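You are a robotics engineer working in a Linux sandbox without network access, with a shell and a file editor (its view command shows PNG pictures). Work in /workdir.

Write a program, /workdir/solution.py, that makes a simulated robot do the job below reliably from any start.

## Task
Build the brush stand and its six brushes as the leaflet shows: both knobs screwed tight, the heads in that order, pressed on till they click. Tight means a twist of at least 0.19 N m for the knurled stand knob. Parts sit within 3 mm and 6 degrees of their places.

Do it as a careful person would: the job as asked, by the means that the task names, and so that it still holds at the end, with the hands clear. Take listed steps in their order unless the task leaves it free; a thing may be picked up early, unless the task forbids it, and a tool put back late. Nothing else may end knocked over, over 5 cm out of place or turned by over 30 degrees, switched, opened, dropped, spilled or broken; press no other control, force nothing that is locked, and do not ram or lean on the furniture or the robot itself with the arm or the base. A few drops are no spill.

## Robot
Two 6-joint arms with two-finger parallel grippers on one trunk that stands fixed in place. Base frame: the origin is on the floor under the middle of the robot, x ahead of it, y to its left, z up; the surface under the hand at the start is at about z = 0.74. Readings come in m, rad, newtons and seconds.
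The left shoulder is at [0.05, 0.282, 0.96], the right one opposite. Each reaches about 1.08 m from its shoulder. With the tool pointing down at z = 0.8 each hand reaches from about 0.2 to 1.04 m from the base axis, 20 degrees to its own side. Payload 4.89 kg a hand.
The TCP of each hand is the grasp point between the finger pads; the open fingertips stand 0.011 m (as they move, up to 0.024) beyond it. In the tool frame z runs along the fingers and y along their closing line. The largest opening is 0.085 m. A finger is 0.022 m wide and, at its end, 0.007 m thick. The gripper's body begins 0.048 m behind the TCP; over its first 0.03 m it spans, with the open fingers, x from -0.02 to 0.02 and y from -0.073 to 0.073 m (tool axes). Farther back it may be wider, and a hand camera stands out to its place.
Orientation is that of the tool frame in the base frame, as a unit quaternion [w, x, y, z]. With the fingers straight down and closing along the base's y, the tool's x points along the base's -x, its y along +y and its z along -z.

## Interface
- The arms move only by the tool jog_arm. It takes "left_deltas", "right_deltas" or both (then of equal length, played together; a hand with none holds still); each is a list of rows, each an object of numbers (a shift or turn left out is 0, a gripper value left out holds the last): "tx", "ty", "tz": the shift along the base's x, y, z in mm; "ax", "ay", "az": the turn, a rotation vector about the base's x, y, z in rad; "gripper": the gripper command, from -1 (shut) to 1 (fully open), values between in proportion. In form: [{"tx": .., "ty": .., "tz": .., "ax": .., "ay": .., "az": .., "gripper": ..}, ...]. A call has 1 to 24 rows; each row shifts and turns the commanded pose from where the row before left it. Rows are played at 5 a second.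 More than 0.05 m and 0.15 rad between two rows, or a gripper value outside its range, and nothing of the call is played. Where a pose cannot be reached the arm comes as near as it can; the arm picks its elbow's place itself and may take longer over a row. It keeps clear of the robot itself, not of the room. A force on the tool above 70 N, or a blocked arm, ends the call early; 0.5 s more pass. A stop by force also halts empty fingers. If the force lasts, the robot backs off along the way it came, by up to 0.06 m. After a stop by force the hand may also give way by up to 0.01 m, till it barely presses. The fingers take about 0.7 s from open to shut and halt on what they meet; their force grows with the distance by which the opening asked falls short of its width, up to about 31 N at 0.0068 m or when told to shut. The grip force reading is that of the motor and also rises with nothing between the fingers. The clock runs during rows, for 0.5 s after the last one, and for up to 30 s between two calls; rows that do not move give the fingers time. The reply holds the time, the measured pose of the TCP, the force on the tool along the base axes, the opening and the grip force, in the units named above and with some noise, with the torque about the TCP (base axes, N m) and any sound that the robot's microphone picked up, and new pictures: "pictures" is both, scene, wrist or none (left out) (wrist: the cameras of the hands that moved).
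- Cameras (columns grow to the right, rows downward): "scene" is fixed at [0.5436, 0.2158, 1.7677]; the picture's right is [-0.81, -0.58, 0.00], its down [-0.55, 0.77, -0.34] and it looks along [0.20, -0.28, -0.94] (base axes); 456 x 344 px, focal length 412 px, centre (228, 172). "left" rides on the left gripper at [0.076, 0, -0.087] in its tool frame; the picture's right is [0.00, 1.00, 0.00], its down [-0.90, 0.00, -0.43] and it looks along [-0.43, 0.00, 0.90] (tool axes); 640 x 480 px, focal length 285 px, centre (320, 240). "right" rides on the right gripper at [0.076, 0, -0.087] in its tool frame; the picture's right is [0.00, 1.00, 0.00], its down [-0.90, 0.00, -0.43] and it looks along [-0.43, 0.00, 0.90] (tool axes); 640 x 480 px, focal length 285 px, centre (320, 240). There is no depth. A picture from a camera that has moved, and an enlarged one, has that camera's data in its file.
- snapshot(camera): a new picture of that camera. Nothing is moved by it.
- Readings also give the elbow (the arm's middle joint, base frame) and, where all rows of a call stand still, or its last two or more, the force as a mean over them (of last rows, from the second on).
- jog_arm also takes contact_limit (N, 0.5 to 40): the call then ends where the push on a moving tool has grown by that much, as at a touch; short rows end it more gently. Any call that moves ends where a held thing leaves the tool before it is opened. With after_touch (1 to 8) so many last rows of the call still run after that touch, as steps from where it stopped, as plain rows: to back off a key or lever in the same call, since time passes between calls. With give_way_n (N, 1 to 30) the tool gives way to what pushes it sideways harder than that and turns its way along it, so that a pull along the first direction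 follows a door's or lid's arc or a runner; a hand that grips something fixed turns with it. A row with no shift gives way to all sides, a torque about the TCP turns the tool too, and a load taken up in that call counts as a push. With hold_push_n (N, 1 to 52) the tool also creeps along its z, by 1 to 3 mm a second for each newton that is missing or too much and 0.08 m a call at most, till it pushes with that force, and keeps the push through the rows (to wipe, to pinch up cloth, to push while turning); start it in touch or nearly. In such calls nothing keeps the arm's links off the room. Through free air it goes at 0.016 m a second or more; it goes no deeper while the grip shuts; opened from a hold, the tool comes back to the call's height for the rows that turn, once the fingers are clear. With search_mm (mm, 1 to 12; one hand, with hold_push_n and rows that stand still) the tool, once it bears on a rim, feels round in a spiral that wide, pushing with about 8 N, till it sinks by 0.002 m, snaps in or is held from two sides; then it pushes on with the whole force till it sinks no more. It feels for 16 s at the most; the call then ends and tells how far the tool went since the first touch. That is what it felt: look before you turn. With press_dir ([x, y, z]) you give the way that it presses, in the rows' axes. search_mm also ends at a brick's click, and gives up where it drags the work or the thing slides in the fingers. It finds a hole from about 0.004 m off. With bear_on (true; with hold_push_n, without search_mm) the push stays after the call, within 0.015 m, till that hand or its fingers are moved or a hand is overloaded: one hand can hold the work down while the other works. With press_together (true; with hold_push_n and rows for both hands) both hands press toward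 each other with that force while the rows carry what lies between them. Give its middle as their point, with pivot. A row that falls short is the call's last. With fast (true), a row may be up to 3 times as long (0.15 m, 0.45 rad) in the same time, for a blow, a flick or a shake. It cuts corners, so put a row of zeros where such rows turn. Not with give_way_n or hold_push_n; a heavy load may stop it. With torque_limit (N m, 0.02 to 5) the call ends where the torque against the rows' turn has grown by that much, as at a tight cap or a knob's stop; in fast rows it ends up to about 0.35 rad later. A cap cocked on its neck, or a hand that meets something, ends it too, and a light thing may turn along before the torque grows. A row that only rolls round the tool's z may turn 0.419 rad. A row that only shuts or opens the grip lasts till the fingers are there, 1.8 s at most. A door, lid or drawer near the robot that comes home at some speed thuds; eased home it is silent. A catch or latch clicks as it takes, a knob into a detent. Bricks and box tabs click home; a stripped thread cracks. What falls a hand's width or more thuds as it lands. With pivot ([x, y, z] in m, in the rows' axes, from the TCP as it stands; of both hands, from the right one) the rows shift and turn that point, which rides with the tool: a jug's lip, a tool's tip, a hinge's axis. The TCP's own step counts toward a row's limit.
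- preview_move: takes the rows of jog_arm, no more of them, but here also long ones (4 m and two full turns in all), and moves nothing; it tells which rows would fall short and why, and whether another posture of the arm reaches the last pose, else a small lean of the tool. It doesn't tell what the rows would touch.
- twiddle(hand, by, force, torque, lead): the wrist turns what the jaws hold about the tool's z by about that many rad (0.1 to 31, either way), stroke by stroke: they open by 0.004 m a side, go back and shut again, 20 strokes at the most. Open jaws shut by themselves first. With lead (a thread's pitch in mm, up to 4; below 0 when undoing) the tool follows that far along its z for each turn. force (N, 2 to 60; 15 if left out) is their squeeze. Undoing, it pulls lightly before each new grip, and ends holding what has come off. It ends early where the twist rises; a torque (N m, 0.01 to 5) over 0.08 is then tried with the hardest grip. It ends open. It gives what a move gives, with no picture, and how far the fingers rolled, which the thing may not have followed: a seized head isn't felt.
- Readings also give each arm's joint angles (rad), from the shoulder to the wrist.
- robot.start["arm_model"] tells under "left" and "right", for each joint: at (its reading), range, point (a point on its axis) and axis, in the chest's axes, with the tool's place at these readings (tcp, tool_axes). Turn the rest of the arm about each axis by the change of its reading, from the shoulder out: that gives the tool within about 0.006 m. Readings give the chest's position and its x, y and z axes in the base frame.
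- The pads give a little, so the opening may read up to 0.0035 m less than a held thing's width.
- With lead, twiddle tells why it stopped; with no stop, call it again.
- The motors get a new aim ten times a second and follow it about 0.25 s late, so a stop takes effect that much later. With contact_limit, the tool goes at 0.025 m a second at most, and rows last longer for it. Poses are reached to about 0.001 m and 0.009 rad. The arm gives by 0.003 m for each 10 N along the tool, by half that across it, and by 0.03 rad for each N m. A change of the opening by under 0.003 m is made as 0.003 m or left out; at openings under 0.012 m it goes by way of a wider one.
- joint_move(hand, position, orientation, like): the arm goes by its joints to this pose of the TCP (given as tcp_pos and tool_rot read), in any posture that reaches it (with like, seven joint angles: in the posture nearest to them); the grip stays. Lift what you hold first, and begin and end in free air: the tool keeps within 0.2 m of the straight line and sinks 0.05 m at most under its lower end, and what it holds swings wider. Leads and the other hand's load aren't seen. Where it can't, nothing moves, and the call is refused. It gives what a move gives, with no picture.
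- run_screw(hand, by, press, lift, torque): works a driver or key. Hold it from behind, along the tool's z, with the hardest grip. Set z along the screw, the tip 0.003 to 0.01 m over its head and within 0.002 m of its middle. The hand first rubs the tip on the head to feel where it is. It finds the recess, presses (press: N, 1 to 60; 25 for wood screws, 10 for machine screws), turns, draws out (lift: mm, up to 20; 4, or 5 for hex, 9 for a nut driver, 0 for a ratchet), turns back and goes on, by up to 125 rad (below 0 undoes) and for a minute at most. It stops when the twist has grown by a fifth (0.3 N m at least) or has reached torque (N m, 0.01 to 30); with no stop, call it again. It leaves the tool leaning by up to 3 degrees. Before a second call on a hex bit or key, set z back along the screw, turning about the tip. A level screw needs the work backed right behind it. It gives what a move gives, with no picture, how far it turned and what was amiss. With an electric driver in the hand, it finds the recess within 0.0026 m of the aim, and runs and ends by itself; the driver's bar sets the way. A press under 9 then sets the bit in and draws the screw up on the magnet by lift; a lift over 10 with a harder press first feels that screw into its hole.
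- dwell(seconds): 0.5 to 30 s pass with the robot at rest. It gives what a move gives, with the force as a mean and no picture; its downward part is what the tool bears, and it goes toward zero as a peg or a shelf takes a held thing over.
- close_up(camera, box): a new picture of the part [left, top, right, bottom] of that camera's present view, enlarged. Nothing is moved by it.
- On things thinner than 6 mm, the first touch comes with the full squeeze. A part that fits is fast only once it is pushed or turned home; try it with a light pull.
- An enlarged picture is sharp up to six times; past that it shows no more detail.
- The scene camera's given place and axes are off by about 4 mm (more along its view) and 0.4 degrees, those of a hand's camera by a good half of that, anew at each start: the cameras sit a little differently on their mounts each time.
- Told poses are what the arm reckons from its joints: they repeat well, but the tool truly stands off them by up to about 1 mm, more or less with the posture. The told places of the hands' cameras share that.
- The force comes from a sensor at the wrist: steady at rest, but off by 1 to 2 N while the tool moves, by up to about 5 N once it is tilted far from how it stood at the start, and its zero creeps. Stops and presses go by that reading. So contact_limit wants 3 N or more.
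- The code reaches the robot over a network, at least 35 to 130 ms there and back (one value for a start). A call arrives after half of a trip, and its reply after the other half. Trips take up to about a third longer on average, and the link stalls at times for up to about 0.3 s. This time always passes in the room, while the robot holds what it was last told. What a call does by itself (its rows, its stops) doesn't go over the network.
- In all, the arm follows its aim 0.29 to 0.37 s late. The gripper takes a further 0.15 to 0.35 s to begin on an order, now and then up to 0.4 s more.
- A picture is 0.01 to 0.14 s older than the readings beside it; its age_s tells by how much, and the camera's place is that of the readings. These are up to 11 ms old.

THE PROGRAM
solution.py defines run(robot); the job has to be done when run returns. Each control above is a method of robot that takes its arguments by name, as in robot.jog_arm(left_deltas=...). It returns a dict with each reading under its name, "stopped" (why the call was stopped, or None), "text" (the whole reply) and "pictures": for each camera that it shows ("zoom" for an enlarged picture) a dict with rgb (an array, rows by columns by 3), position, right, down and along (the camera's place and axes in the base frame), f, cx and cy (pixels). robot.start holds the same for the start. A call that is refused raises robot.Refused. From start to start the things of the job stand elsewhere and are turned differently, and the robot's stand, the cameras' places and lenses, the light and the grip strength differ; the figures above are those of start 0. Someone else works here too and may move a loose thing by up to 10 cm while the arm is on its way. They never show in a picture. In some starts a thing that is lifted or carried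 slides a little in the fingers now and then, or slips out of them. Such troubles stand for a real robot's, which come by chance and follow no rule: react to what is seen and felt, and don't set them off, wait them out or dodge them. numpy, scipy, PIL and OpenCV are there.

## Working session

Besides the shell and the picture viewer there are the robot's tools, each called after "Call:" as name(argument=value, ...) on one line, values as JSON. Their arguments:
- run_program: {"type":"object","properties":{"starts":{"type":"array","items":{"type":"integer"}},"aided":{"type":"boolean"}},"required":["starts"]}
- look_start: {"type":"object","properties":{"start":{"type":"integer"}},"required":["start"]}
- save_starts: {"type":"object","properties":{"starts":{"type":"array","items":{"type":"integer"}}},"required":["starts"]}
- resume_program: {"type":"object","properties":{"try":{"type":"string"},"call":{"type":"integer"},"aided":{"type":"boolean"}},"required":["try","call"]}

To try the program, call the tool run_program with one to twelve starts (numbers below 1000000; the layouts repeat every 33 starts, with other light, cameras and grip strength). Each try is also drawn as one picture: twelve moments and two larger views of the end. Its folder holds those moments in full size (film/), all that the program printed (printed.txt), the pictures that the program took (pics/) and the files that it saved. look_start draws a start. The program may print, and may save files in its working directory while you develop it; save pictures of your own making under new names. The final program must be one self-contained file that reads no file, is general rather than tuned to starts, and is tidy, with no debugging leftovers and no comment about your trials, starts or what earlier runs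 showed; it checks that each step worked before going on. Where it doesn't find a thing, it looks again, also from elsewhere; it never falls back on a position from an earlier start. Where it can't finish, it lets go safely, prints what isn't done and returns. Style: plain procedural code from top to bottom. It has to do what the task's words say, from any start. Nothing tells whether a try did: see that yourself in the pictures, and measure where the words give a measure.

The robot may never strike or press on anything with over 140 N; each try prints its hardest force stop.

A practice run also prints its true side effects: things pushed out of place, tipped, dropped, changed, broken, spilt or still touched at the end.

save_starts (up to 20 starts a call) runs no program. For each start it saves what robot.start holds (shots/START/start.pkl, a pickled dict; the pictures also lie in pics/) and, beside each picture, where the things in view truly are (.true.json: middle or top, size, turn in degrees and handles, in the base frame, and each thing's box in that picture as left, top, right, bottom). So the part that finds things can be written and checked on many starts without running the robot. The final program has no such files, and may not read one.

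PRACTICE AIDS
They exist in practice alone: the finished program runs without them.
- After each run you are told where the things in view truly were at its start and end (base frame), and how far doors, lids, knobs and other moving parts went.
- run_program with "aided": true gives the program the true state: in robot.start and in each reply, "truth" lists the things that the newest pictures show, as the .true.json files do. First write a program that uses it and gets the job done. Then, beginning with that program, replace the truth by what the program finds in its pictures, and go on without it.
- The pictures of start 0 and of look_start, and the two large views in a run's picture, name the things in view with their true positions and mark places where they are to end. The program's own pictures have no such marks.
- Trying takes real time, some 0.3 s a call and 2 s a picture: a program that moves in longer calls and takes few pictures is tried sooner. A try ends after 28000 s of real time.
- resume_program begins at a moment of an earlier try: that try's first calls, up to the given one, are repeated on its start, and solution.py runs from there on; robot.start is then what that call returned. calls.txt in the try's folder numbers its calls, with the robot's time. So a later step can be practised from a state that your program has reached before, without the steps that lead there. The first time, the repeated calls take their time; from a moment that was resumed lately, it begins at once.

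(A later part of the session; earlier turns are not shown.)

```bash
cd /workdir && cat src/3_move.py src/4_find.py
```

```text
# ---------------------------------------------------------------- Moving

ROBOT = {"clicked": False, "upset": False}
STAND = {hand: np.eye(4) for hand in SIDE}
MOUNT = {hand: np.eye(4) for hand in SIDE}
WHITE = {hand: np.full(3, 180, np.float32) for hand in SIDE}
EYES = {hand: hand for hand in SIDE}
PARTS = []
HELD = {}


class Setback(Exception):
    """A step went wrong in a way that a new attempt may get round."""


def call(control, **arguments):
    try:
        reply = getattr(ROBOT["controls"], control)(**arguments)
    except ROBOT["controls"].Refused as refusal:
        raise Setback(f"{control} was refused: {refusal}")
    if "left_tcp_pos" in reply:
        ROBOT["reply"] = reply
        ROBOT["clicked"] |= "snap" in reply["text"]
    return reply


def tool(hand):
    w, x, y, z = ROBOT["reply"][hand + "_tool_rot"]
    told = pose_of(1000 * np.array(ROBOT["reply"][hand + "_tcp_pos"]), Rotation.from_quat([x, y, z, w]).as_matrix())
    return inverse(STAND[hand]) @ told


def opening(hand):
    return 1000 * ROBOT["reply"][hand + "_opening"]


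def downward_push(hand):
    return ROBOT["reply"][hand + "_wrist_force"][2]


def other(hand):
    return "left" if hand == "right" else "right"


def home(hand):
    return inverse(STAND[hand]) @ pose_of(np.multiply(PARKED, (1, SIDE[hand], 1)), np.diag([-1, 1, -1]))


def posture(hand, pose):
    """For a tool pose: the reach to spare, the wrist's roll, and the places of the three wrist joints."""
    base = moved(inverse(STAND[hand]), np.multiply(ARM_BASE, (1, SIDE[hand], 1)))
    along = pose[:3, 2]
    wrist = pose[:3, 3] - TOOL * along
    out = wrist - base
    bearing = np.arctan2(out[1], out[0]) + SIDE[hand] * np.arcsin(min(ARM_OFFSET / np.hypot(*out[:2]), 1))
    across = np.array([-np.sin(bearing), np.cos(bearing), 0])
    back = unit(np.cross(across, along))
    forearm_end = wrist + WRIST * back + SIDE[hand] * ARM_OFFSET * across
    roll = np.arctan2(np.cross(back, pose[:3, 0]) @ along, back @ pose[:3, 0])
    spare = UPPER_ARM + FOREARM - np.linalg.norm(forearm_end - base)
    return spare, roll, np.array([wrist, wrist + WRIST * back, forearm_end])


def reach(hand, pose):
    """The reach to spare at a pose; below zero where the arm cannot take it, or the other, parked, is in its way."""
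    spare, roll, joints = posture(hand, pose)
    gaps = np.vstack([joints, pose[:3, 3]]) - home(other(hand))[:3, 3]
    gaps[:, 2] = np.minimum(gaps[:, 2], 0)
    return min(spare, 100 * (MOST_ROLL - abs(roll)), 380 - spare, np.linalg.norm(gaps, axis=1).min() - 200)


def drawn_in(hand, pose):
    """The pose, drawn toward the arm's base if it is out of reach."""
    inward = unit((moved(inverse(STAND[hand]), np.multiply(ARM_BASE, (1, SIDE[hand], 1))) - pose[:3, 3]) * (1, 1, 0))
    while posture(hand, pose)[0] < 4:
        pose = shifted(pose, 2 * inward)
    return pose


def course(hand, start, goal):
    """Poses, a row apart, along a straight way on which the wrist's roll stays within its range."""
    rolls = posture(hand, start)[1], posture(hand, goal)[1]
    distance = np.linalg.norm(goal[:3, 3] - start[:3, 3])
    swing = np.arccos(np.clip(start[:3, 2] @ goal[:3, 2], -1, 1))
    count = int(max(distance / 45, (np.hypot(swing, rolls[1] - rolls[0]) + distance / 900) / 0.13)) + 1
    poses = []
    for share in np.arange(1, count) / count:
        along = unit(start[:3, 2] * (1 - share) + goal[:3, 2] * share)
        side = unit(np.cross(along, start[:3, 0]))
        pose = pose_of(start[:3, 3] * (1 - share) + goal[:3, 3] * share, np.column_stack([np.cross(side, along), side, along]))
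        roll = rolls[0] * (1 - share) + rolls[1] * share - posture(hand, pose)[1]
        poses.append(drawn_in(hand, pose @ motion([0, 0, 0, 0, 0, roll])))
    return poses + [goal]


def row(hand, shift=(0, 0, 0), rotation=(0, 0, 0)):
    numbers = [*STAND[hand][:3, :3] @ shift, *STAND[hand][:3, :3] @ rotation]
    return dict(zip(("tx", "ty", "tz", "ax", "ay", "az"), map(float, numbers)))


def jaws(width):
    return {"gripper": float(np.clip(width / 42.5 - 1, -1, 1))}


def play(hand, rows, **options):
    for first in range(0, len(rows), 24):
        reply = call("jog_arm", **{hand + "_deltas": rows[first:first + 24]}, **options)
        if reply["stopped"]:
            break
    return reply


def rows_through(hand, poses):
    rows = []
    for start, goal in zip([tool(hand)] + poses, poses):
        shift = goal[:3, 3] - start[:3, 3]
        rotation = Rotation.from_matrix(goal[:3, :3] @ start[:3, :3].T).as_rotvec()
        count = int(max(np.linalg.norm(shift) / 49, np.linalg.norm(rotation) / 0.148)) + 1
        rows += [row(hand, shift / count, rotation / count) for _ in range(count)]
    return rows


def missing(hand, pose):
    return np.linalg.norm(pose[:3, 3] - tool(hand)[:3, 3])


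def follow(hand, poses, width=None):
    """Moves through the poses in free air, opening to a width on the way, and comes to rest. An arm that has given
    way to a force starts from elsewhere than it reads, so what is missing at the end is gently made up."""
    rows = rows_through(hand, poses)
    if width is not None:
        rows[len(rows) // 2] |= jaws(width)
    stopped = play(hand, rows + [row(hand)] * 2)["stopped"]
    if stopped:
        raise Setback(f"the {hand} hand was stopped: {stopped}")
    if missing(hand, poses[-1]) > 2.5:
        call("dwell", seconds=0.7)
    if missing(hand, poses[-1]) > 2.5:
        play(hand, rows_through(hand, poses[-1:]), contact_limit=8)
    if missing(hand, poses[-1]) > 9:
        raise Setback(f"the {hand} hand did not get where it was sent")


def slide(hand, shift):
    play(hand, [row(hand, shift)])


def feel(hand, shift, force=5, step=4):
    """Moves until the push on the tool has grown by that force, and tells whether it did."""
    count = int(np.linalg.norm(shift) / step) + 1
    return bool(play(hand, [row(hand, np.divide(shift, count))] * count, contact_limit=force)["stopped"])


def press(hand, force):
    play(hand, [row(hand)] * 4, hold_push_n=force, press_dir=[0, 0, -1])


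def set_jaws(hand, width):
    play(hand, [jaws(width)])


# ---------------------------------------------------------------- Keeping clear

@functools.cache
def beads(kind):
    """A part as a string of balls: their middles and radii."""
    if kind == "rail":
        return np.linspace((0, -160, -10), (0, 160, -10), 28), np.full(28, 18.5)
    corners = SHAPES[kind]["corners"]
    heights, rings = np.unique(corners[:, 2], return_inverse=True)
    radii = np.zeros(len(heights))
    np.maximum.at(radii, rings, np.hypot(corners[:, 0], corners[:, 1]))
    stops = np.linspace(0, heights[-1], int(heights[-1] / 5) + 1)
    return stops[:, None] * Z, np.interp(stops, heights, radii)


def obstacles(parts):
    """The fixtures, the leaning leaflet and the parts, each as boxes that stand on the table."""
    boxes = FIXTURES + [(0, 0, 2000, 2000, 0, TABLE)]
    foot = max([LEAFLET_FOOT] + [moved(part["pose"], SHAPES[part["kind"]]["corners"])[:, 0].max() for part in PARTS
                                 if part["pose"][0, 3] > 100 and abs(part["pose"][1, 3]) < LEAFLET_HALF_WIDTH + 40])
    slope = [0, 5, 10, 20, 30, 45, 60, 80, 100, 130, 160, 200]
    boxes += [(foot + 200 + near, 0, 200, LEAFLET_HALF_WIDTH, 0, TABLE + 1.2 * far) for near, far in zip(slope, slope[1:])]
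    for part in parts:
        middles, radii = beads(part["kind"])
        middles = moved(part["pose"], middles)
        tops = middles[:, 2] + radii * (1 if part["kind"] == "rail" else np.hypot(*part["pose"][:2, 2]))
        boxes += [(*middle[:2], 0, 0, radius, top) for middle, radius, top in zip(middles, radii, tops)]
    return np.array(boxes, float)


def distances(points, boxes):
    """Level distances from each point to each box."""
    gaps = np.maximum(abs(points[:, None, :2] - boxes[:, :2]) - boxes[:, 2:4], 0)
    return np.hypot(gaps[..., 0], gaps[..., 1]) - boxes[:, 4]


def headroom(points, boxes, margin):
    """How far the points may sink before one meets a box that is within the margin to its side."""
    points = points[points[:, 2] <= max(boxes[:, 5].max() + 40, points[:, 2].min())]
    low, high = points.min(axis=0), points.max(axis=0)
    near = np.all(abs((low + high)[:2] / 2 - boxes[:, :2]) < (high - low)[:2] / 2 + boxes[:, 2:4] + boxes[:, 4:5] + np.max(margin), axis=1)
    heights = points[:, 2:] - boxes[near, 5]
    return np.where(distances(points, boxes[near]) <= np.reshape(margin, (-1, 1, 1)), heights, 999).min(axis=(1, 2))


def ground(point):
    boxes = np.array([BASE_BOX, MAT_BOX])
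    return max([TABLE, *boxes[distances(point[None], boxes)[0] <= 0, 5]])


@functools.cache
def hand_points(width):
    """Points on the hand's skin, in tool axes; all but the pads are given 3 mm more."""
    points = []
    for low, high in gripper_boxes(width):
        spacing, more = (5.5, 0) if high[2] > 0 else (13, 3)
        counts = np.ceil((high - low) / spacing).astype(int)
        cells = np.array([cell for cell in np.ndindex(*counts + 1) if 0 in cell or any(counts == cell)])
        points.append(low - more + cells / counts * (high - low + 2 * more))
    return np.vstack(points)


def body_points(hand, pose, width, load=np.zeros((0, 3))):
    """Points on the hand, on its load and under the wrist's joints, at a tool pose."""
    under = posture(hand, pose)[2][:, None] + np.array([(0, 0, -65), (45, 0, -50), (-45, 0, -50), (0, 45, -50), (0, -45, -50)])
    return np.vstack([moved(pose, hand_points(round(width))), moved(pose, load), *under])


def travel(hand, goal, width=None, load=np.zeros((0, 3)), lowest=-999):
    """Goes up, across and down to the goal, no higher than the things on the way ask for."""
    start, boxes = tool(hand), obstacles(PARTS)
    widest = max(opening(hand), width or 0)
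    level = max(lowest, min(start[2, 3], goal[2, 3]))
    for _ in range(6):
        ends = [drawn_in(hand, shifted(pose, max(level - pose[2, 3], 0) * Z)) for pose in (start, goal)]
        across = course(hand, *ends)
        halves = [shifted(a, (b[:3, 3] - a[:3, 3]) * share) for a, b in zip(ends[:1] + across, across) for share in (0.33, 0.67)]
        room = min(headroom(body_points(hand, pose, widest, load), boxes, 12)[0] for pose in across[:-1] + halves)
        if room > 10:
            break
        level += 14 - room
    legs = [course(hand, start, ends[0]), across, course(hand, ends[1], goal)]
    raised = [ends[0][2, 3] > start[2, 3] + 1, True, ends[1][2, 3] > goal[2, 3] + 1]
    poses = [pose for leg, needed in zip(legs, raised) if needed for pose in leg + 2 * leg[-1:]]
    follow(hand, poses[:-3] + [goal], width)


def park(hand):
    if missing(hand, home(hand)) > 20:
        travel(hand, home(hand), 85, lowest=min(home(hand)[2, 3], tool(hand)[2, 3] + 60))


def make_room(hand):
    park(other(hand))


# ---------------------------------------------------------------- Finding the stand and the parts

def develop(picture):
    """Balances a picture's colours and places its camera by what is known of that hand now."""
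    hand = picture["hand"]
    rgb = picture["raw"] / WHITE[hand]
    picture.update(rgb=rgb, hsv=cv2.cvtColor(cv2.GaussianBlur(rgb, (0, 0), 0.8), cv2.COLOR_RGB2HSV), maps={},
                   camera=inverse(STAND[hand]) @ picture["told"] @ MOUNT[hand],
                   screens=[(pose_of(CAMERA_PLACE, CAMERA_AXES) @ MOUNT[hand], gripper_boxes(picture["opening"])[:9])])
    return picture


def photograph(hand, spot=None, span=None):
    """A picture by the hand's camera: all of its view, or enlarged to a span of mm round a spot."""
    if spot is None:
        shot = call("snapshot", camera=hand)["pictures"][hand]
    else:
        point = moved(inverse(tool(hand) @ pose_of(CAMERA_PLACE, CAMERA_AXES) @ MOUNT[hand]), spot)
        size = np.array([640, 480]) * np.clip(span * 285 / max(point[2], 50) / 480, 1 / 6, 1)
        corner = np.clip(project({"f": 285, "centre": (320, 240)}, point) - size / 2, 0, (640, 480) - size)
        shot = call("close_up", camera=hand, box=[*map(float, corner), *map(float, corner + size)])["pictures"]["zoom"]
    axes = Rotation.from_matrix(np.column_stack([shot["right"], shot["down"], shot["along"]])).as_matrix()
    return develop({"hand": hand, "raw": np.asarray(shot["rgb"], np.float32), "f": shot["f"], "opening": opening(hand),
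                    "holding": hand in HELD, "centre": np.array([shot["cx"], shot["cy"]]), "told": pose_of(1000 * np.array(shot["position"]), axes)})


def viewing(spot, heading, tilt, distance):
    """The tool pose from which the camera sees the spot at that distance, clear of the fingers."""
    axes = pointing(heading, tilt)
    sight = axes @ CAMERA_AXES @ unit(np.array([0, -0.1, 1]))
    return pose_of(np.subtract(spot, distance * sight + axes @ CAMERA_PLACE), axes)


def look_from(hand, spot, heading, tilt, distance):
    pose = drawn_in(hand, viewing(spot, heading, tilt, distance))
    room = headroom(body_points(hand, pose, 85), obstacles(PARTS), 15)[0]
    travel(hand, drawn_in(hand, shifted(pose, max(20 - room, 0) * Z)), 85)


def base_in(picture):
    """Where the row of dark holes in the marble lies in a picture, and how well it shows."""
    xs, ys = np.arange(600, 1000.0), np.arange(-450, 450.0)
    cells = np.stack([*np.meshgrid(xs, ys, indexing="ij"), np.full((len(xs), len(ys)), 740 - TABLE)], axis=-1)
    points = moved(inverse(picture["told"]), cells)
    grey = sample(picture["rgb"].mean(axis=2), project(picture, points)) * in_view(picture, points.reshape(-1, 3)).reshape(cells.shape[:2])
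    spot = cv2.blur(grey, (5, 5))
    around = np.sort([np.roll(spot, step, axis) for step in (-14, 14) for axis in (0, 1)], axis=0)[0]
    dark = np.clip((around - spot) / np.percentile(grey, 90), 0, 0.3)
    best = 0, None
    for yaw in range(-12, 13):
        holes = np.rint([turn(Z, yaw) @ (y * Y) for y in HANDLE_HOLES + POST_HOLES]).astype(int)
        score = np.mean([np.roll(dark, -hole[:2], (0, 1)) for hole in holes], axis=0) / 0.3
        if score.max() > best[0]:
            best = score.max(), pose_of(cells[np.unravel_index(score.argmax(), score.shape)], turn(Z, yaw))
    return best


def find_base():
    for (x, y), hand in itertools.product(((700, 80), (760, 200), (660, -20)), sorted(set(EYES.values()))):
        make_room(hand)
        follow(hand, course(hand, tool(hand), pose_of((x, SIDE[hand] * y, 1040), pointing(0, 0))))
        score, pose = base_in(photograph(hand))
        if score > 0.6:
            STAND.update(left=pose, right=pose)
            PARTS[:] = [{"kind": kind, "pose": pose_of(place), "score": 1, "built": False} for kind, place in RACKED]
            return hand
    raise Setback("the marble base was not found")


def calibrate(hand):
    """Measures, from the base's holes seen from several sides, where the stand is and how the camera sits."""
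    side, pictures = SIDE[hand], []
    make_room(hand)
    for x, y, heading, tilt in CALIBRATION_VIEWS:
        look_from(hand, (x, side * y, 0), side * heading, tilt, 200)
        pictures.append(photograph(hand, (x, side * y, 0), 200))
    marble = np.array([(x, y, 0) for x in (-28, -16, 16, 28) for y in range(-140, 140, 5)])
    shades = []
    for picture in pictures:
        points = moved(inverse(picture["camera"]), marble)
        shades.append(sample(picture["raw"], project(picture, points))[in_view(picture, points)])
    WHITE[hand] = np.percentile(np.vstack(shades), 70, axis=0).astype(np.float32)
    pictures = [develop(picture) for picture in pictures]

    def stand(x):
        return STAND[hand] @ motion([*x[6:9], 0, 0, x[9]])

    x = fit_edges("base", pictures, lambda x, picture: inverse(picture["told"] @ motion(x)) @ stand(x),
                  [2.5, 2.5, 4, 0.005, 0.005, 0.005, 5, 5, 3, 0.02], 9, np.zeros(10))
    STAND[hand], MOUNT[hand] = stand(x), motion(x)
    return np.median([contrast(develop(picture), "base", np.eye(4))[0] for picture in pictures]) > 0.3


def loose(*kinds):
    return [part for part in PARTS if not part["built"] and (part["kind"] in kinds or not kinds)]


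def others(part):
    return [known for known in PARTS if known is not part]


def forget(part):
    PARTS[:] = others(part)


def place_of(part):
    return middle(part["kind"], part["pose"])


def apart(part, another):
    return np.linalg.norm(place_of(part) - place_of(another))


def centre(part):
    return moved(part["pose"], SHAPES[part["kind"]]["corners"][:, 2].max() / 2 * Z)


def picture_of(hand, part):
    return photograph(hand, centre(part), SHAPES[part["kind"]]["size"] + 50)


def plain(part):
    """Whether a part shows well enough to be believed. On the stand there is little to mistake it for."""
    needed = {"knob": 0.7, "handle": 0.65, "rail": 0.35}.get(part["kind"], 0.5)
    return part["score"] > (min(needed, 0.42) if part["score"] and np.all(abs(centre(part) - (0, 0, 80)) < (6, 165, 70)) else needed)


def accounted_for(picture, place):
    """Whether the line of sight to a place passes through a part that is well known."""
    eye = picture["camera"][:3, 3]
    for part in PARTS:
        middles, radii = beads(part["kind"])
        misses = np.linalg.norm(np.cross(moved(part["pose"], middles) - eye, unit(place - eye)), axis=1)
        if part["score"] > 0.8 and part["kind"] != "rail" and np.any(misses < radii + 2):
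            return True
    return False


def scan(hand, kinds):
    """Notes the parts of these kinds, all of one first colour, that the camera sees from where it is."""
    shape, wide = SHAPES[kinds[0]], photograph(hand)
    for place in patches(wide, shape["colours"][0]):
        if not accounted_for(wide, place):
            picture = photograph(hand, place, max(135, 1.6 * shape["size"]))
            place = min(patches(picture, shape["colours"][0]) or [place], key=lambda near: np.linalg.norm(near - place))
            part = max((recognise(picture, kind, place) for kind in kinds), key=lambda part: part["score"])
            if plain(part):
                same = [known for known in PARTS if apart(part, known) < 14 or known["kind"] == part["kind"]
                        and (apart(part, known) < 22 or part["kind"] in HEADS + ["rail"])]
                if all(part["score"] > known["score"] and not known["built"] for known in same):
                    for known in same:
                        forget(known)
                    PARTS.append(part | {"built": False})


def survey(hand, kinds, enough, swing=0):
    """Looks over the hand's side of the work area, until enough is found."""
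    side, looking = SIDE[hand], EYES[hand]
    for x, y, heading, tilt in SURVEY_VIEWS:
        if not enough():
            heading, tilt = (heading, tilt) if looking == hand else (45, 25)
            make_room(looking)
            look_from(looking, (x, side * y, MAT), side * heading + swing, tilt, 350)
            scan(looking, kinds)


def nearer_hand(spot):
    return "left" if moved(STAND["left"], spot)[1] > 0 else "right"


def search(kind, last_seen):
    """Looks for a part round where it was last seen, then all over the work area, twice."""
    kinds = HEADS + ["knob"] if SHAPES[kind]["colours"][0] == "gold" else [kind]
    hand, known = nearer_hand(last_seen), len(loose(kind))

    def found():
        return len(loose(kind)) > known

    for heading in (0, 70, -70):
        if not found():
            make_room(EYES[hand])
            look_from(EYES[hand], (*last_seen[:2], MAT), heading, 5, 320)
            scan(EYES[hand], kinds)
    for swing, looking in itertools.product((0, 50), (hand, other(hand))):
        survey(looking, kinds, found, swing)
    if not loose(kind):
        raise Setback(f"no {kind} was found")


def viewpoints(hand, part):
    """The two tool poses, well apart, from which the hand's camera best sees a part."""
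    spot, all_boxes, in_the_way = centre(part), obstacles(PARTS), obstacles(others(part))
    marks, views = moved(part["pose"], beads(part["kind"])[0][::2]), []
    stands = [*itertools.product((-10, 10, 30), (190, 250, 320)), (30, 420), (42, 420)]
    for heading, (tilt, distance) in itertools.product(range(-150, 151, 30), stands):
        pose = viewing(spot, heading, tilt, distance)
        if reach(hand, pose) > 5 and headroom(body_points(hand, pose, 85), all_boxes, 12)[0] > 20:
            eye = moved(pose, CAMERA_PLACE)
            hidden = np.mean([headroom(np.linspace(mark, eye, 30)[1:], in_the_way, 2)[0] < 0 for mark in marks])
            ray = unit(spot - eye)
            along = abs(ray @ part["pose"][:3, 2])
            slant = max(0.6 - along, 0) if part["kind"] in ("knob", "rail") else max(along - 0.7, 0)
            views.append((6 * hidden + 6 * slant + distance / 120 + abs(heading) / 150, ray, pose))
    pairs = [(a[0] + b[0] + 12 * max(a[1] @ b[1] - 0.75, 0), a[2], b[2]) for a, b in itertools.combinations(views, 2)]
    if not pairs:
        raise Setback(f"the {hand} hand cannot get a look at the {part['kind']}")
    return sorted(min(pairs, key=lambda pair: pair[0])[1:], key=lambda pose: np.linalg.norm(pose[:3] - tool(hand)[:3]))


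def levelled(kind, pose):
    """A round part's pose with its y level; one that all but stands on the ground is taken to stand straight."""
    along = pose[:3, 2]
    if kind in ("post", "rail"):
        return pose
    spot, heading, lean = middle(kind, pose), *np.degrees([np.arctan2(along[1], along[0]), np.arccos(np.clip(along[2], -1, 1))])
    if kind == "knob" and abs(along[2]) > 0.99:
        heading, lean = 0, 180 * (along[2] < 0)
        if abs(spot[2] - 9 - ground(spot)) < 2:
            spot[2] = ground(spot) + 9
    return resting(kind, spot, leaning(heading, lean))


def inspect(hand, part):
    """Measures a part for a hand, and its loose neighbours, from two sides; tells whether it is there."""
    kind, looking, pictures = part["kind"], EYES[hand], []
    make_room(looking)
    for pose in viewpoints(looking, part):
        travel(looking, pose, 85)
        pictures.append(picture_of(looking, part))
    for near in loose("knob", *HEADS):
        if near is not part and apart(near, part) < 60:
            pose, score = refine(near["kind"], near["pose"], pictures, LYING_SPREAD, span=14)
            if score > 0.75:
                near["pose"] = levelled(near["kind"], pose)
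    if part["built"] or kind == "rail" or kind in ("post", "handle") and part["pose"][2, 2] > 0.9:
        fits = [refine(kind, part["pose"], pictures, [2, 2, 2, 0.02, 0.02, 0.03])]
    else:
        guesses = [part] + [recognise(picture, kind, place_of(part)) for picture in pictures]
        fits = [refine(kind, guess["pose"], pictures, LYING_SPREAD, span=14) for guess in guesses if guess["score"]]
    pose, part["score"] = by_steel_end(kind, *max(fits, key=lambda fit: fit[1]), pictures)
    if kind == "knob" and not part["built"] and sum(hole_on_top(picture, pose) for picture in pictures) > 0:
        pose = end_for_end(kind, pose)
    if plain(part):
        part.update(pose=levelled(kind, pose), measured=hand)
    return plain(part)
```

```bash
cd /workdir && cat src/5_plan.py
```

```text
# ---------------------------------------------------------------- Planning grips

@functools.cache
def spins(kind):
    """The turns about its axis after which a part is the same."""
    return [pose_of(axes=turn(Z, angle)) for angle in range(0, 360, {"post": 90, "rail": 180}.get(kind, 10))]


def clear(hand, pose, width, boxes, margin=1.5):
    return headroom(body_points(hand, pose, width), boxes, margin)[0] > 1.1


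def reachable(hand, pose, lift):
    return min(reach(hand, pose), reach(hand, shifted(pose, lift * Z)))


def awkwardness(hand, pose):
    """A cost for a tool pose: it grows with the turn and tilt of the closing line, as the reach runs out, and for a
    hand that cannot see."""
    blind = 3 * (EYES[hand] != hand)
    return np.arccos(np.clip(pose[1, 1], -1, 1)) / 4 + 4 * abs(pose[2, 1]) + 10 / (max(reach(hand, pose), 0) + 10) + blind


@functools.cache
def crossings(kind, for_fitting):
    """Tool poses in a part's frame that have the fingers either side of it and the TCP level with its axis, each
    with a cost and the width between the fingers. Any that holds it will do for shifting a part."""
    (tilts, heights), held, size = GRIPS[kind], SHAPES[kind]["width"], SHAPES[kind]["corners"][:, 2].max()
    middles, radii = beads(kind)
    stations = [(height, held) for height in heights]
    if not for_fitting and kind == "knob":
        tilts, stations = (45, 135, 0, 30, 55, 125, 150, 15, 165, 90, 180), [(9, held)]
    elif not for_fitting and kind in HEADS:
        tilts = (80, 65, 95, 50, 110, 125)
        stations = [(height, 2 * radii[abs(middles[:, 2] - height) < 11].max())
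                    for height in (5, 0, -4, 12, middles[radii[7:].argmax() + 7, 2])]
    elif not for_fitting and kind != "rail":
        tilts, stations = (80, 65, 95, 50, 110, 125), [(size / 2, held), (size / 4, held)]
    ways = [(0.3 * first + 0.4 * second, pose_of(height * Z, pointing(90 * (kind == "rail"), tilt)), width)
            for first, tilt in enumerate(tilts) for second, (height, width) in enumerate(stations)]
    if not for_fitting and kind == "knob":
        # Held toward the near end, it can be tipped by a quarter turn without the pads meeting the ground.
        ways = [(cost, shifted(pose, -5 * np.sign(round(pose[2, 2], 2)) * Z), width) for cost, pose, width in ways]
        ways += [(cost + 1, shifted(pose, aside * X), width) for cost, pose, width in ways for aside in (4, -4) if abs(pose[2, 2]) > 0.9]
    if not for_fitting and size < 72 and kind != "rail":
        # Beside a wall it may only be had by its two ends, off centre or askew.
        offsets = [(0, 0), (5, 0), (-5, 0)] + list(itertools.product((0, 3, -3), (11, -11))) * (kind in HEADS)
        ways += [(3 + abs(aside) / 5 + abs(skew) / 6, pose_of((0, aside, size / 2), np.column_stack([Y, Z, X]) @ turn(Z, skew)), size)
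                 for aside, skew in offsets]
    flips = [pose_of(axes=turn(Z, angle)) for angle in ((0,) if for_fitting else (0, 180))]
    return [(cost, spin @ pose @ flip, width) for cost, pose, width in ways for spin in spins(kind) for flip in flips]


def grips(hand, part, boxes, for_fitting, margin=1.5):
    """Yields ways to take a part without touching the boxes, best first."""
    kind, options = part["kind"], []
    for cost, crossing, held in crossings(kind, for_fitting):
        pose = part["pose"] @ crossing
        if pose[2, 2] < -0.4 and abs(pose[2, 1]) < 0.6 and reach(hand, pose) > -15:
            options.append((cost + awkwardness(hand, pose), pose, held))
    depths = (8, 6.5, 5.5, 4.5, 3.5)
    if for_fitting and kind != "rail" and part["pose"][2, 2] > 0.9:
        depths = (13, 10, 8) if kind == "knob" else (16, 12)
    elif kind in ("post", "handle"):
        depths += (2, 0.5, -1, -2.5, -4)
    for cost, crossing, held in sorted(options, key=lambda option: option[0]):
        # A slanting pad reaches past the part's axis with its corner.
        slant = crossing[:3, :3].T @ part["pose"][:3, 2]
        poses = [shifted(crossing, (depth - fingertip(held)) * crossing[:3, 2]) for depth in depths
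                 if depth > 3 or depth * abs(slant[0]) + 11 * abs(slant[2]) > 4.5]
        poses = [pose for pose in poses if reachable(hand, pose, 45) > 3]
        if not poses or not clear(hand, poses[-1], held, boxes, margin):
            continue
        lengthwise = abs(crossing[:3, 1] @ part["pose"][:3, 2]) > 0.9
        around = boxes if lengthwise else np.vstack([boxes, obstacles([part])])
        for pose, width in itertools.product(poses, held + np.array([14, 9, 3 + 2 * margin, 22])):
            if width < 85 and clear(hand, pose, width, around, margin) and clear(hand, pose, held, boxes, margin):
                yield {"hand": hand, "cost": cost, "grip": inverse(pose) @ part["pose"], "held": held, "width": width}
                break


def placing(kind, way, target, boxes):
    """The best of the target's like poses in which a part so held can be set, and its cost; None if none."""
    hand, options = way["hand"], []
    for spin in spins(kind):
        pose = target @ spin @ inverse(way["grip"])
        if pose[2, 2] < -0.2 and reachable(hand, pose, 75 if kind == "handle" else 35) > 3:
            options.append((awkwardness(hand, pose), target @ spin, pose))
    for cost, like, pose in sorted(options, key=lambda option: option[0])[:9]:
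        if all(clear(hand, pose, way["held"] + more, boxes, 1) for more in (4, 10)):
            return like, cost
    return None


def plan_fitting(part, target, hands):
    """The best way to take a part straight to its target; None if there is none."""
    boxes, ways = obstacles(others(part)), []
    for hand in hands:
        for way in itertools.islice(grips(hand, part, boxes, True), 12):
            placed = placing(part["kind"], way, target, boxes)
            if placed:
                ways.append(way | {"cost": way["cost"] + placed[1]})
                break
    return min(ways, key=lambda way: way["cost"], default=None)


def free_places(part, upright):
    """Yields poses, nearest first, in which a part could rest on the mat's open front, within both hands' reach."""
    kind, boxes = part["kind"], obstacles(PARTS)
    boxes, (middles, radii) = boxes[boxes[:, 5] > MAT], beads(kind)
    if upright:
        height, choices = SHAPES[kind]["middle"], [np.eye(3)]
    else:
        height = attitudes(kind)[0][0]
        choices = [leaning(heading, 85 if kind in HEADS else 90) for heading in (0, 45, -45, 90, -90, 180)]
    spots = [np.array([x, y - STAND["left"][1, 3], MAT + height]) for x in (-165, -150, -80) for y in range(-210, 211, 15)]
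    for room, spot in itertools.product((18, 9), sorted(spots, key=lambda spot: abs(spot[1] - part["pose"][1, 3]) / 3 + spot[0])):
        for pose in (resting(kind, spot, axes) for axes in choices):
            places = moved(pose, middles)
            if np.min(distances(places, boxes) - radii[:, None]) > room and np.all(distances(places, np.array([MAT_BOX]))[:, 0] <= 0) \
                    and places[:, 0].min() > -185:
                yield pose


def rests(part):
    """The lots of free places to try for a part, best first: a knob is stood up if it can be."""
    ways = {"knob": (True, False), "rail": (True,)}.get(part["kind"], (False,))
    return [list(itertools.islice(free_places(part, upright), 12)) for upright in ways]


def setting_down(part, way, places):
    """The first of the places on which a part so held can be set, from 1 mm above; None if none."""
    boxes = obstacles(others(part))
    for place in places:
        placed = placing(part["kind"], way, shifted(place, Z), boxes)
        if placed:
            return placed[0]
    return None


def plan_shifting(part, hands):
    """The best way to move a part to a free place; None if there is none."""
    boxes, lots = obstacles(others(part)), rests(part)
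    for margin in (1.5, 0.5):
        ways = [way for hand in hands for way in itertools.islice(grips(hand, part, boxes, False, margin), 30)]
        for places, way in itertools.product(lots, sorted(ways, key=lambda way: way["cost"])):
            place = setting_down(part, way, places)
            if place is not None:
                return way | {"place": place}
    return None


def can_be_taken(part, parts):
    return any(next(grips(hand, part, obstacles(parts), False), None) for hand in SIDE)


def pushers(part, direction, distance):
    """Yields the hands and tool poses from which shut fingers can push a part that far."""
    middles, radii = beads(part["kind"])
    places, boxes = moved(part["pose"], middles), obstacles(others(part))
    spot = np.average(places, axis=0, weights=radii ** 2)
    start = spot - (np.max((spot - places) @ direction + radii) + 17) * direction
    start[2] = max(ground(start), ground(spot)) + 3
    heading = np.degrees(np.arctan2(direction[1], direction[0]))
    for outward, roll, hand in itertools.product((0, 12, 25), (0, 180, 90, -90), SIDE):
        axes = turn(Y, -outward) @ pointing(heading + roll, 0)
        pose = pose_of(start - fingertip(0) * axes[:, 2] + 0.2 * outward * Z, axes)
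        path = [shifted(pose, step * direction) for step in np.linspace(0, distance + 6, 9)]
        if all(reachable(hand, step, 45) > 3 and clear(hand, step, 0, boxes) for step in path):
            yield hand, pose


def plan_pushing(part):
    """A way to push a part from where it cannot be taken to where it can, as (hand, tool pose, shift); None if none."""
    middles, radii = beads(part["kind"])
    places, walls = moved(part["pose"], middles), obstacles(others(part))
    walls = walls[walls[:, 5] > ground(centre(part)) + 2]
    gaps = np.min(distances(places, walls) - radii[:, None], axis=0)
    directions = [turn(Z, heading) @ X for heading in range(0, 360, 15)]
    directions.sort(key=lambda direction: -abs(direction @ part["pose"][:3, 2]))
    for distance, direction in itertools.product((25, 45, 70, 100), directions):
        path = [places + step * direction for step in np.linspace(5, distance, 8)]
        if all(np.all(np.min(distances(step, walls) - radii[:, None], axis=0) > np.minimum(gaps, 2) - 1.5) for step in path) \
                and ground(centre(part) + (distance + 15) * direction) == ground(centre(part)) \
                and np.all(distances(path[-1], np.array([WORK_AREA])) <= 0) and path[-1][:, 0].min() > -215:
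            pusher = next(pushers(part, direction, distance), None)
            if pusher and can_be_taken(part | {"pose": shifted(part["pose"], (distance - 6) * direction)}, others(part)):
                return *pusher, distance * direction
    return None
```

```bash
cd /workdir && cat src/6_handle.py
```

```text
# ---------------------------------------------------------------- Taking and setting down

def measure(hand, part):
    """Has the hand measure a loose part; one that is no longer there is looked for."""
    if part.get("measured") != hand and not inspect(hand, part):
        forget(part)
        search(part["kind"], place_of(part))
        raise Setback(f"the {part['kind']} was not where it had been")


def prepare(part, plan):
    """The way to take a part that plan(hands) finds, once the hand that takes it has measured it; None if none."""
    way = plan(SIDE)
    first = way["hand"] if way else nearer_hand(place_of(part))
    for hand in (first, other(first)):
        if hand == first or plan([hand]):
            measure(hand, part)
            way = plan([hand])
            if way:
                return way
    return None


def held_pose(way):
    return tool(way["hand"]) @ way["grip"]


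def check_hold(way):
    if not -6 < opening(way["hand"]) - way["held"] < 4:
        raise Setback(f"the {way['hand']} hand does not hold the {way['part']['kind']}")


def doubt(part, trouble):
    """Gives up the attempt over what a picture suggests, unless the same doubt has twice come to nothing."""
    part["doubts"] = part.get("doubts", []) + [trouble]
    if part["doubts"].count(trouble) <= 2:
        raise Setback(f"the {part['kind']} {trouble}")


def last_look(hand, part):
    """Sees, from just above, whether a part still lies as it was measured."""
    pose, score = refine(part["kind"], part["pose"], [picture_of(hand, part)], [1.5, 1.5, 0.05, 0.002, 0.002, 0.03])
    drift = np.linalg.norm(pose[:3, 3] - part["pose"][:3, 3])
    if score < 0.55 * part["score"] or drift > 4:
        doubt(part, "seems to have moved")
    elif drift > 1.2 and part["kind"] in HEADS + ["knob"]:
        part["pose"] = pose


def grasp(part, way):
    """Closes the fingers on a part."""
    hand, kind, part["measured"] = way["hand"], part["kind"], None
    make_room(hand)
    travel(hand, shifted(part["pose"] @ inverse(way["grip"]), 45 * Z), way["width"])
    if EYES[hand] == hand:
        last_look(hand, part)
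    goal = part["pose"] @ inverse(way["grip"])
    follow(hand, [shifted(goal, 45 * Z)])
    if feel(hand, goal[:3, 3] - tool(hand)[:3, 3]):
        if tool(hand)[2, 3] > goal[2, 3] + 2.5:
            raise Setback(f"the fingers met something on their way to the {kind}")
        slide(hand, Z)
    set_jaws(hand, 0)
    # The pads centre and square the part, but leave it as it lay within their own plane.
    landing = inverse(tool(hand)) @ goal
    way.update(part=part, grip=motion([landing[0, 3], 0, landing[2, 3], 0, landing[0, 2], 0]) @ way["grip"], sure=EYES[hand] == hand)
    check_hold(way)
    forget(part)
    HELD[hand] = way


def between_pads(hand, spot):
    """A frame at a spot with its y along the hand's closing line and its x level: a held part slips in its x and z."""
    closing = tool(hand)[:3, 1]
    ahead = unit(np.cross(closing, Z))
    return pose_of(spot, np.column_stack([ahead, closing, np.cross(ahead, closing)]))


def look_at_grip(way):
    """Sees whether the part has slid down in the fingers, or the rail swung, and notes how it sits now."""
    hand, kind, before = way["hand"], way["part"]["kind"], held_pose(way)
    check_hold(way)
    if EYES[hand] != hand:
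        return
    picture = picture_of(hand, {"kind": kind, "pose": before})
    slip = max(np.arange(-3, 20.0), key=lambda slip: contrast(picture, kind, shifted(before, -slip * Z))[0] - 0.002 * abs(slip))
    pivot = between_pads(hand, moved(tool(hand), fingertip(way["held"]) * Z))
    spread = [0.05, 0.3, 1.5, 0.002, 0.02 if kind == "rail" else 0.001, 0.002]
    pose, score = refine(kind, shifted(before, -slip * Z), [picture], spread, pivot, 3.5)
    change = moved(pose, SHAPES[kind]["corners"]) - moved(before, SHAPES[kind]["corners"])
    if score < 0.25:
        way["sure"] = False
        if kind not in ("post", "handle"):
            doubt(way["part"], "does not seem to sit well in the fingers")
    elif change[:, 2].min() < -1.8 or change[:, 2].max() > 5:
        way.update(grip=inverse(tool(hand)) @ pose, sure=False)


def look_from_side(way):
    """Lifts an upright part above its neighbours for the other hand's camera, which sees how it has slid and swung."""
    hand, kind, looking, way["sure"] = way["hand"], way["part"]["kind"], other(way["hand"]), True
    if kind in ("rail", "knob") or EYES[looking] != looking:
        return
    level = max(moved(part["pose"], SHAPES[part["kind"]]["corners"])[:, 2].max() for part in PARTS) - 15
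    follow(hand, [drawn_in(hand, shifted(tool(hand), max(level - held_pose(way)[2, 3], 15) * Z))])
    pose, across = held_pose(way), tool(hand)[:3, 1] * SIDE[hand] * np.sign(tool(hand)[1, 1])
    spot = middle(kind, pose)
    look_from(looking, spot, np.degrees(np.arctan2(across[1], across[0])) + 25 * SIDE[looking], 30, 290)
    picture = photograph(looking, spot, SHAPES[kind]["size"] + 70) | {"holding": True}
    picture["screens"].append((inverse(tool(hand)) @ picture["camera"], gripper_boxes(way["held"]) + [[-1.5], [1.5]]))
    park(looking)
    check_hold(way)
    for span in (20, 6):
        pose, score = refine(kind, pose, [picture], [8, 0.3, 8, 0.002, span / 100, 0.002], between_pads(hand, middle(kind, pose)), span)
    if score < 0.4:
        doubt(way["part"], "cannot be made out in the fingers")
    else:
        way["grip"] = inverse(tool(hand)) @ pose


def take(part, way):
    grasp(part, way)
    follow(way["hand"], [shifted(tool(way["hand"]), 45 * Z)])
    look_at_grip(way)


def carry(way, pose):
    """Brings the held part to a pose in free air."""
    kind = way["part"]["kind"]
    middles, radii = beads(kind)
    load = np.vstack([middles + side * radii[:, None] for side in (X, -X, Y, -Y)])
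    make_room(way["hand"])
    travel(way["hand"], pose @ inverse(way["grip"]), load=moved(way["grip"], load))
    check_hold(way)


def aim(way, pose):
    """Brings the held part to a pose as exactly as the arm can. A swing of the wrist lets it land anew."""
    hand = way["hand"]
    follow(hand, [pose @ inverse(way["grip"])])
    for _ in range(6):
        if way["part"]["kind"] != "rail" or abs(held_pose(way)[:3, 1] @ pose[:3, 0]) < 0.002:
            break
        goal = pose @ inverse(way["grip"])
        follow(hand, [pose_of(goal[:3, 3], turn(Z, 2.5) @ goal[:3, :3]), goal])
    miss = (pose[:3, 3] - held_pose(way)[:3, 3]) * (1, 1, 0)
    if np.linalg.norm(miss) > 0.5:
        slide(hand, miss)


def hops(pitch):
    """Level offsets in widening rings, with the middle again before each ring."""
    rings = [(0, 2), (1, 6), (0, 1), (1.9, 10)]
    return [radius * pitch * turn(Z, 360 * k / count) @ X for radius, count in rings for k in range(count)]


def as_held(way, target):
    """The target's like pose that suits the way in which the part is held."""
    placed = placing(way["part"]["kind"], way, target, obstacles(PARTS))
    if not placed:
        raise Setback(f"the {way['part']['kind']} cannot be brought to its place as it is held")
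    return placed[0]


def lower_in(way, pose, entry, caught):
    """Lowers the held part toward a pose, into or onto what takes it. That begins at the entry's height, and the part
    is in once it is lower than caught. Where it meets a rim, it is lifted a little, looked at and tried beside."""
    hand, kind, level = way["hand"], way["part"]["kind"], entry + 8
    carry(way, shifted(pose, (entry + 20 - pose[2, 3]) * Z))
    for number, hop in enumerate(hops(1.1 if kind == "rail" else 1.5)):
        through_rail = kind == "handle" and level < entry - 25
        if not through_rail:
            look_at_grip(way)
        if not through_rail and (not way["sure"] or number and not hop.any()):
            look_from_side(way)
            pose, level = as_held(way, pose), entry + 8
            aim(way, shifted(pose, (entry + 16 - pose[2, 3]) * Z))
        trial = shifted(pose, hop + (level - pose[2, 3]) * Z)
        if through_rail:
            # Its foot is swung about the rail's hole.
            trial = trial @ motion([0, 0, 0, *np.cross(hop, Z) @ pose[:3, :3] / (RAIL_TOP - 4 - level)])
        aim(way, trial)
        feel(hand, (pose[2, 3] - 3 - level) * Z, 5, 3 if kind == "handle" else 2)
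        press(hand, 6 if kind in ("rail", "knob") else 10)
        check_hold(way)
        if held_pose(way)[2, 3] < caught or kind in HEADS and ROBOT["clicked"]:
            return
        level = held_pose(way)[2, 3] + 6
        slide(hand, 9 * Z)
    raise Setback(f"the {kind} did not go in")


def ease(hand):
    """Takes back a downward push, by about as much as the arm has given way to it."""
    if downward_push(hand) > 2:
        slide(hand, min(0.4 * downward_push(hand), 9) * Z)


def let_go(way, height=None):
    """Opens the fingers, draws them back and notes where the part is left: at that height, if it is known."""
    hand, part, pose = way["hand"], way["part"], held_pose(way)
    if height is not None:
        pose[2, 3] = height
    part.update(pose=levelled(part["kind"], pose), measured=None)
    del HELD[hand]
    PARTS.append(part)
    if part["kind"] != "knob":
        ease(hand)
    set_jaws(hand, way["held"] + 10)
    back = -tool(hand)[:3, 2] if pose[2, 2] > 0.9 else Z
    follow(hand, [shifted(tool(hand), 40 * back)])


def set_down(way, pose):
    """Puts the held part down at a pose: on the ground, or in a rack."""
    rim = headroom(pose[None, :3, 3], obstacles([]), 0)[0]
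    if rim < -5:
        lower_in(way, pose, pose[2, 3] - rim, pose[2, 3] + 5)
    else:
        carry(way, shifted(pose, 20 * Z))
        feel(way["hand"], -22 * Z, 4, 2)
    let_go(way)


def put_aside(way):
    """Puts down a part that could not be fitted: a loose one on a free place if there is one, else where it was.
    If that fails twice, it is lowered onto whatever is under it."""
    part, way["failures"] = way["part"], way.get("failures", 0) + 1
    if way["failures"] > 2:
        feel(way["hand"], (TABLE - tool(way["hand"])[2, 3]) * Z, 4)
        let_go(way)
    else:
        places = [setting_down(part, way, places) for places in rests(part) if part["kind"] in HEADS + ["knob"]]
        set_down(way, next((place for place in places if place is not None), part["pose"]))


def push(part, hand, pose, shift):
    """Pushes a part along the ground with the shut fingers."""
    make_room(hand)
    travel(hand, shifted(pose, 45 * Z), 0)
    part["measured"] = None
    if not feel(hand, pose[:3, 3] - tool(hand)[:3, 3]):
        feel(hand, shift + 6 * unit(shift), 7)
        part["pose"] = shifted(part["pose"], (tool(hand)[:3, 3] - pose[:3, 3] - 6 * unit(shift)) * (1, 1, 0))
        slide(hand, -4 * unit(shift))
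    follow(hand, [shifted(tool(hand), 45 * Z)])


def shift(part):
    """Moves a part to a free place if a hand can take it, and tells whether it did."""
    way = prepare(part, lambda hands: plan_shifting(part, hands))
    if way:
        take(part, way)
        set_down(way, way["place"])
    return bool(way)


def get_at(part):
    """Does one thing toward having a part where a hand can take it as it should: shifts it, or a neighbour that is
    in the way, or else pushes one of them. Tells whether there was anything to do."""
    near = sorted((known for known in loose("knob", *HEADS) if known is not part and apart(known, part) < 80),
                  key=lambda known: apart(known, part))
    if shift(part):
        return True
    if can_be_taken(part, [known for known in others(part) if not any(known is one for one in near)]):
        if any(shift(neighbour) for neighbour in near):
            return True
    for candidate in [part] + near:
        plan = not can_be_taken(candidate, others(candidate)) and plan_pushing(candidate)
        if plan:
            push(candidate, *plan)
            return True
    return any(shift(neighbour) for neighbour in near)


def recover():
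    """Brings both hands back to free air, empty. A part that has left the fingers is noted where it was last held."""
    for hand in SIDE:
        way = HELD.get(hand)
        if way and opening(hand) > 6:
            feel(hand, max(FITS[way["part"]["kind"]][0] + 10 - held_pose(way)[2, 3], 10) * Z, 15)
        if way and opening(hand) > 6:
            put_aside(way)
        elif way:
            del HELD[hand]
            PARTS.append(way["part"] | {"pose": held_pose(way), "measured": None})
        elif tool(hand)[2, 3] < 130:
            set_jaws(hand, opening(hand) + 6)
            feel(hand, 45 * Z, 10)
    ROBOT["upset"] = False


def persist(attempts, step, *arguments):
    """Repeats a step until it tells that it is done; tells whether it did."""
    for _ in range(attempts):
        try:
            if ROBOT["upset"]:
                recover()
            if step(*arguments):
                return True
        except Setback as setback:
            ROBOT["upset"] = True
            print(f"Setback: {setback}")
    return False
```

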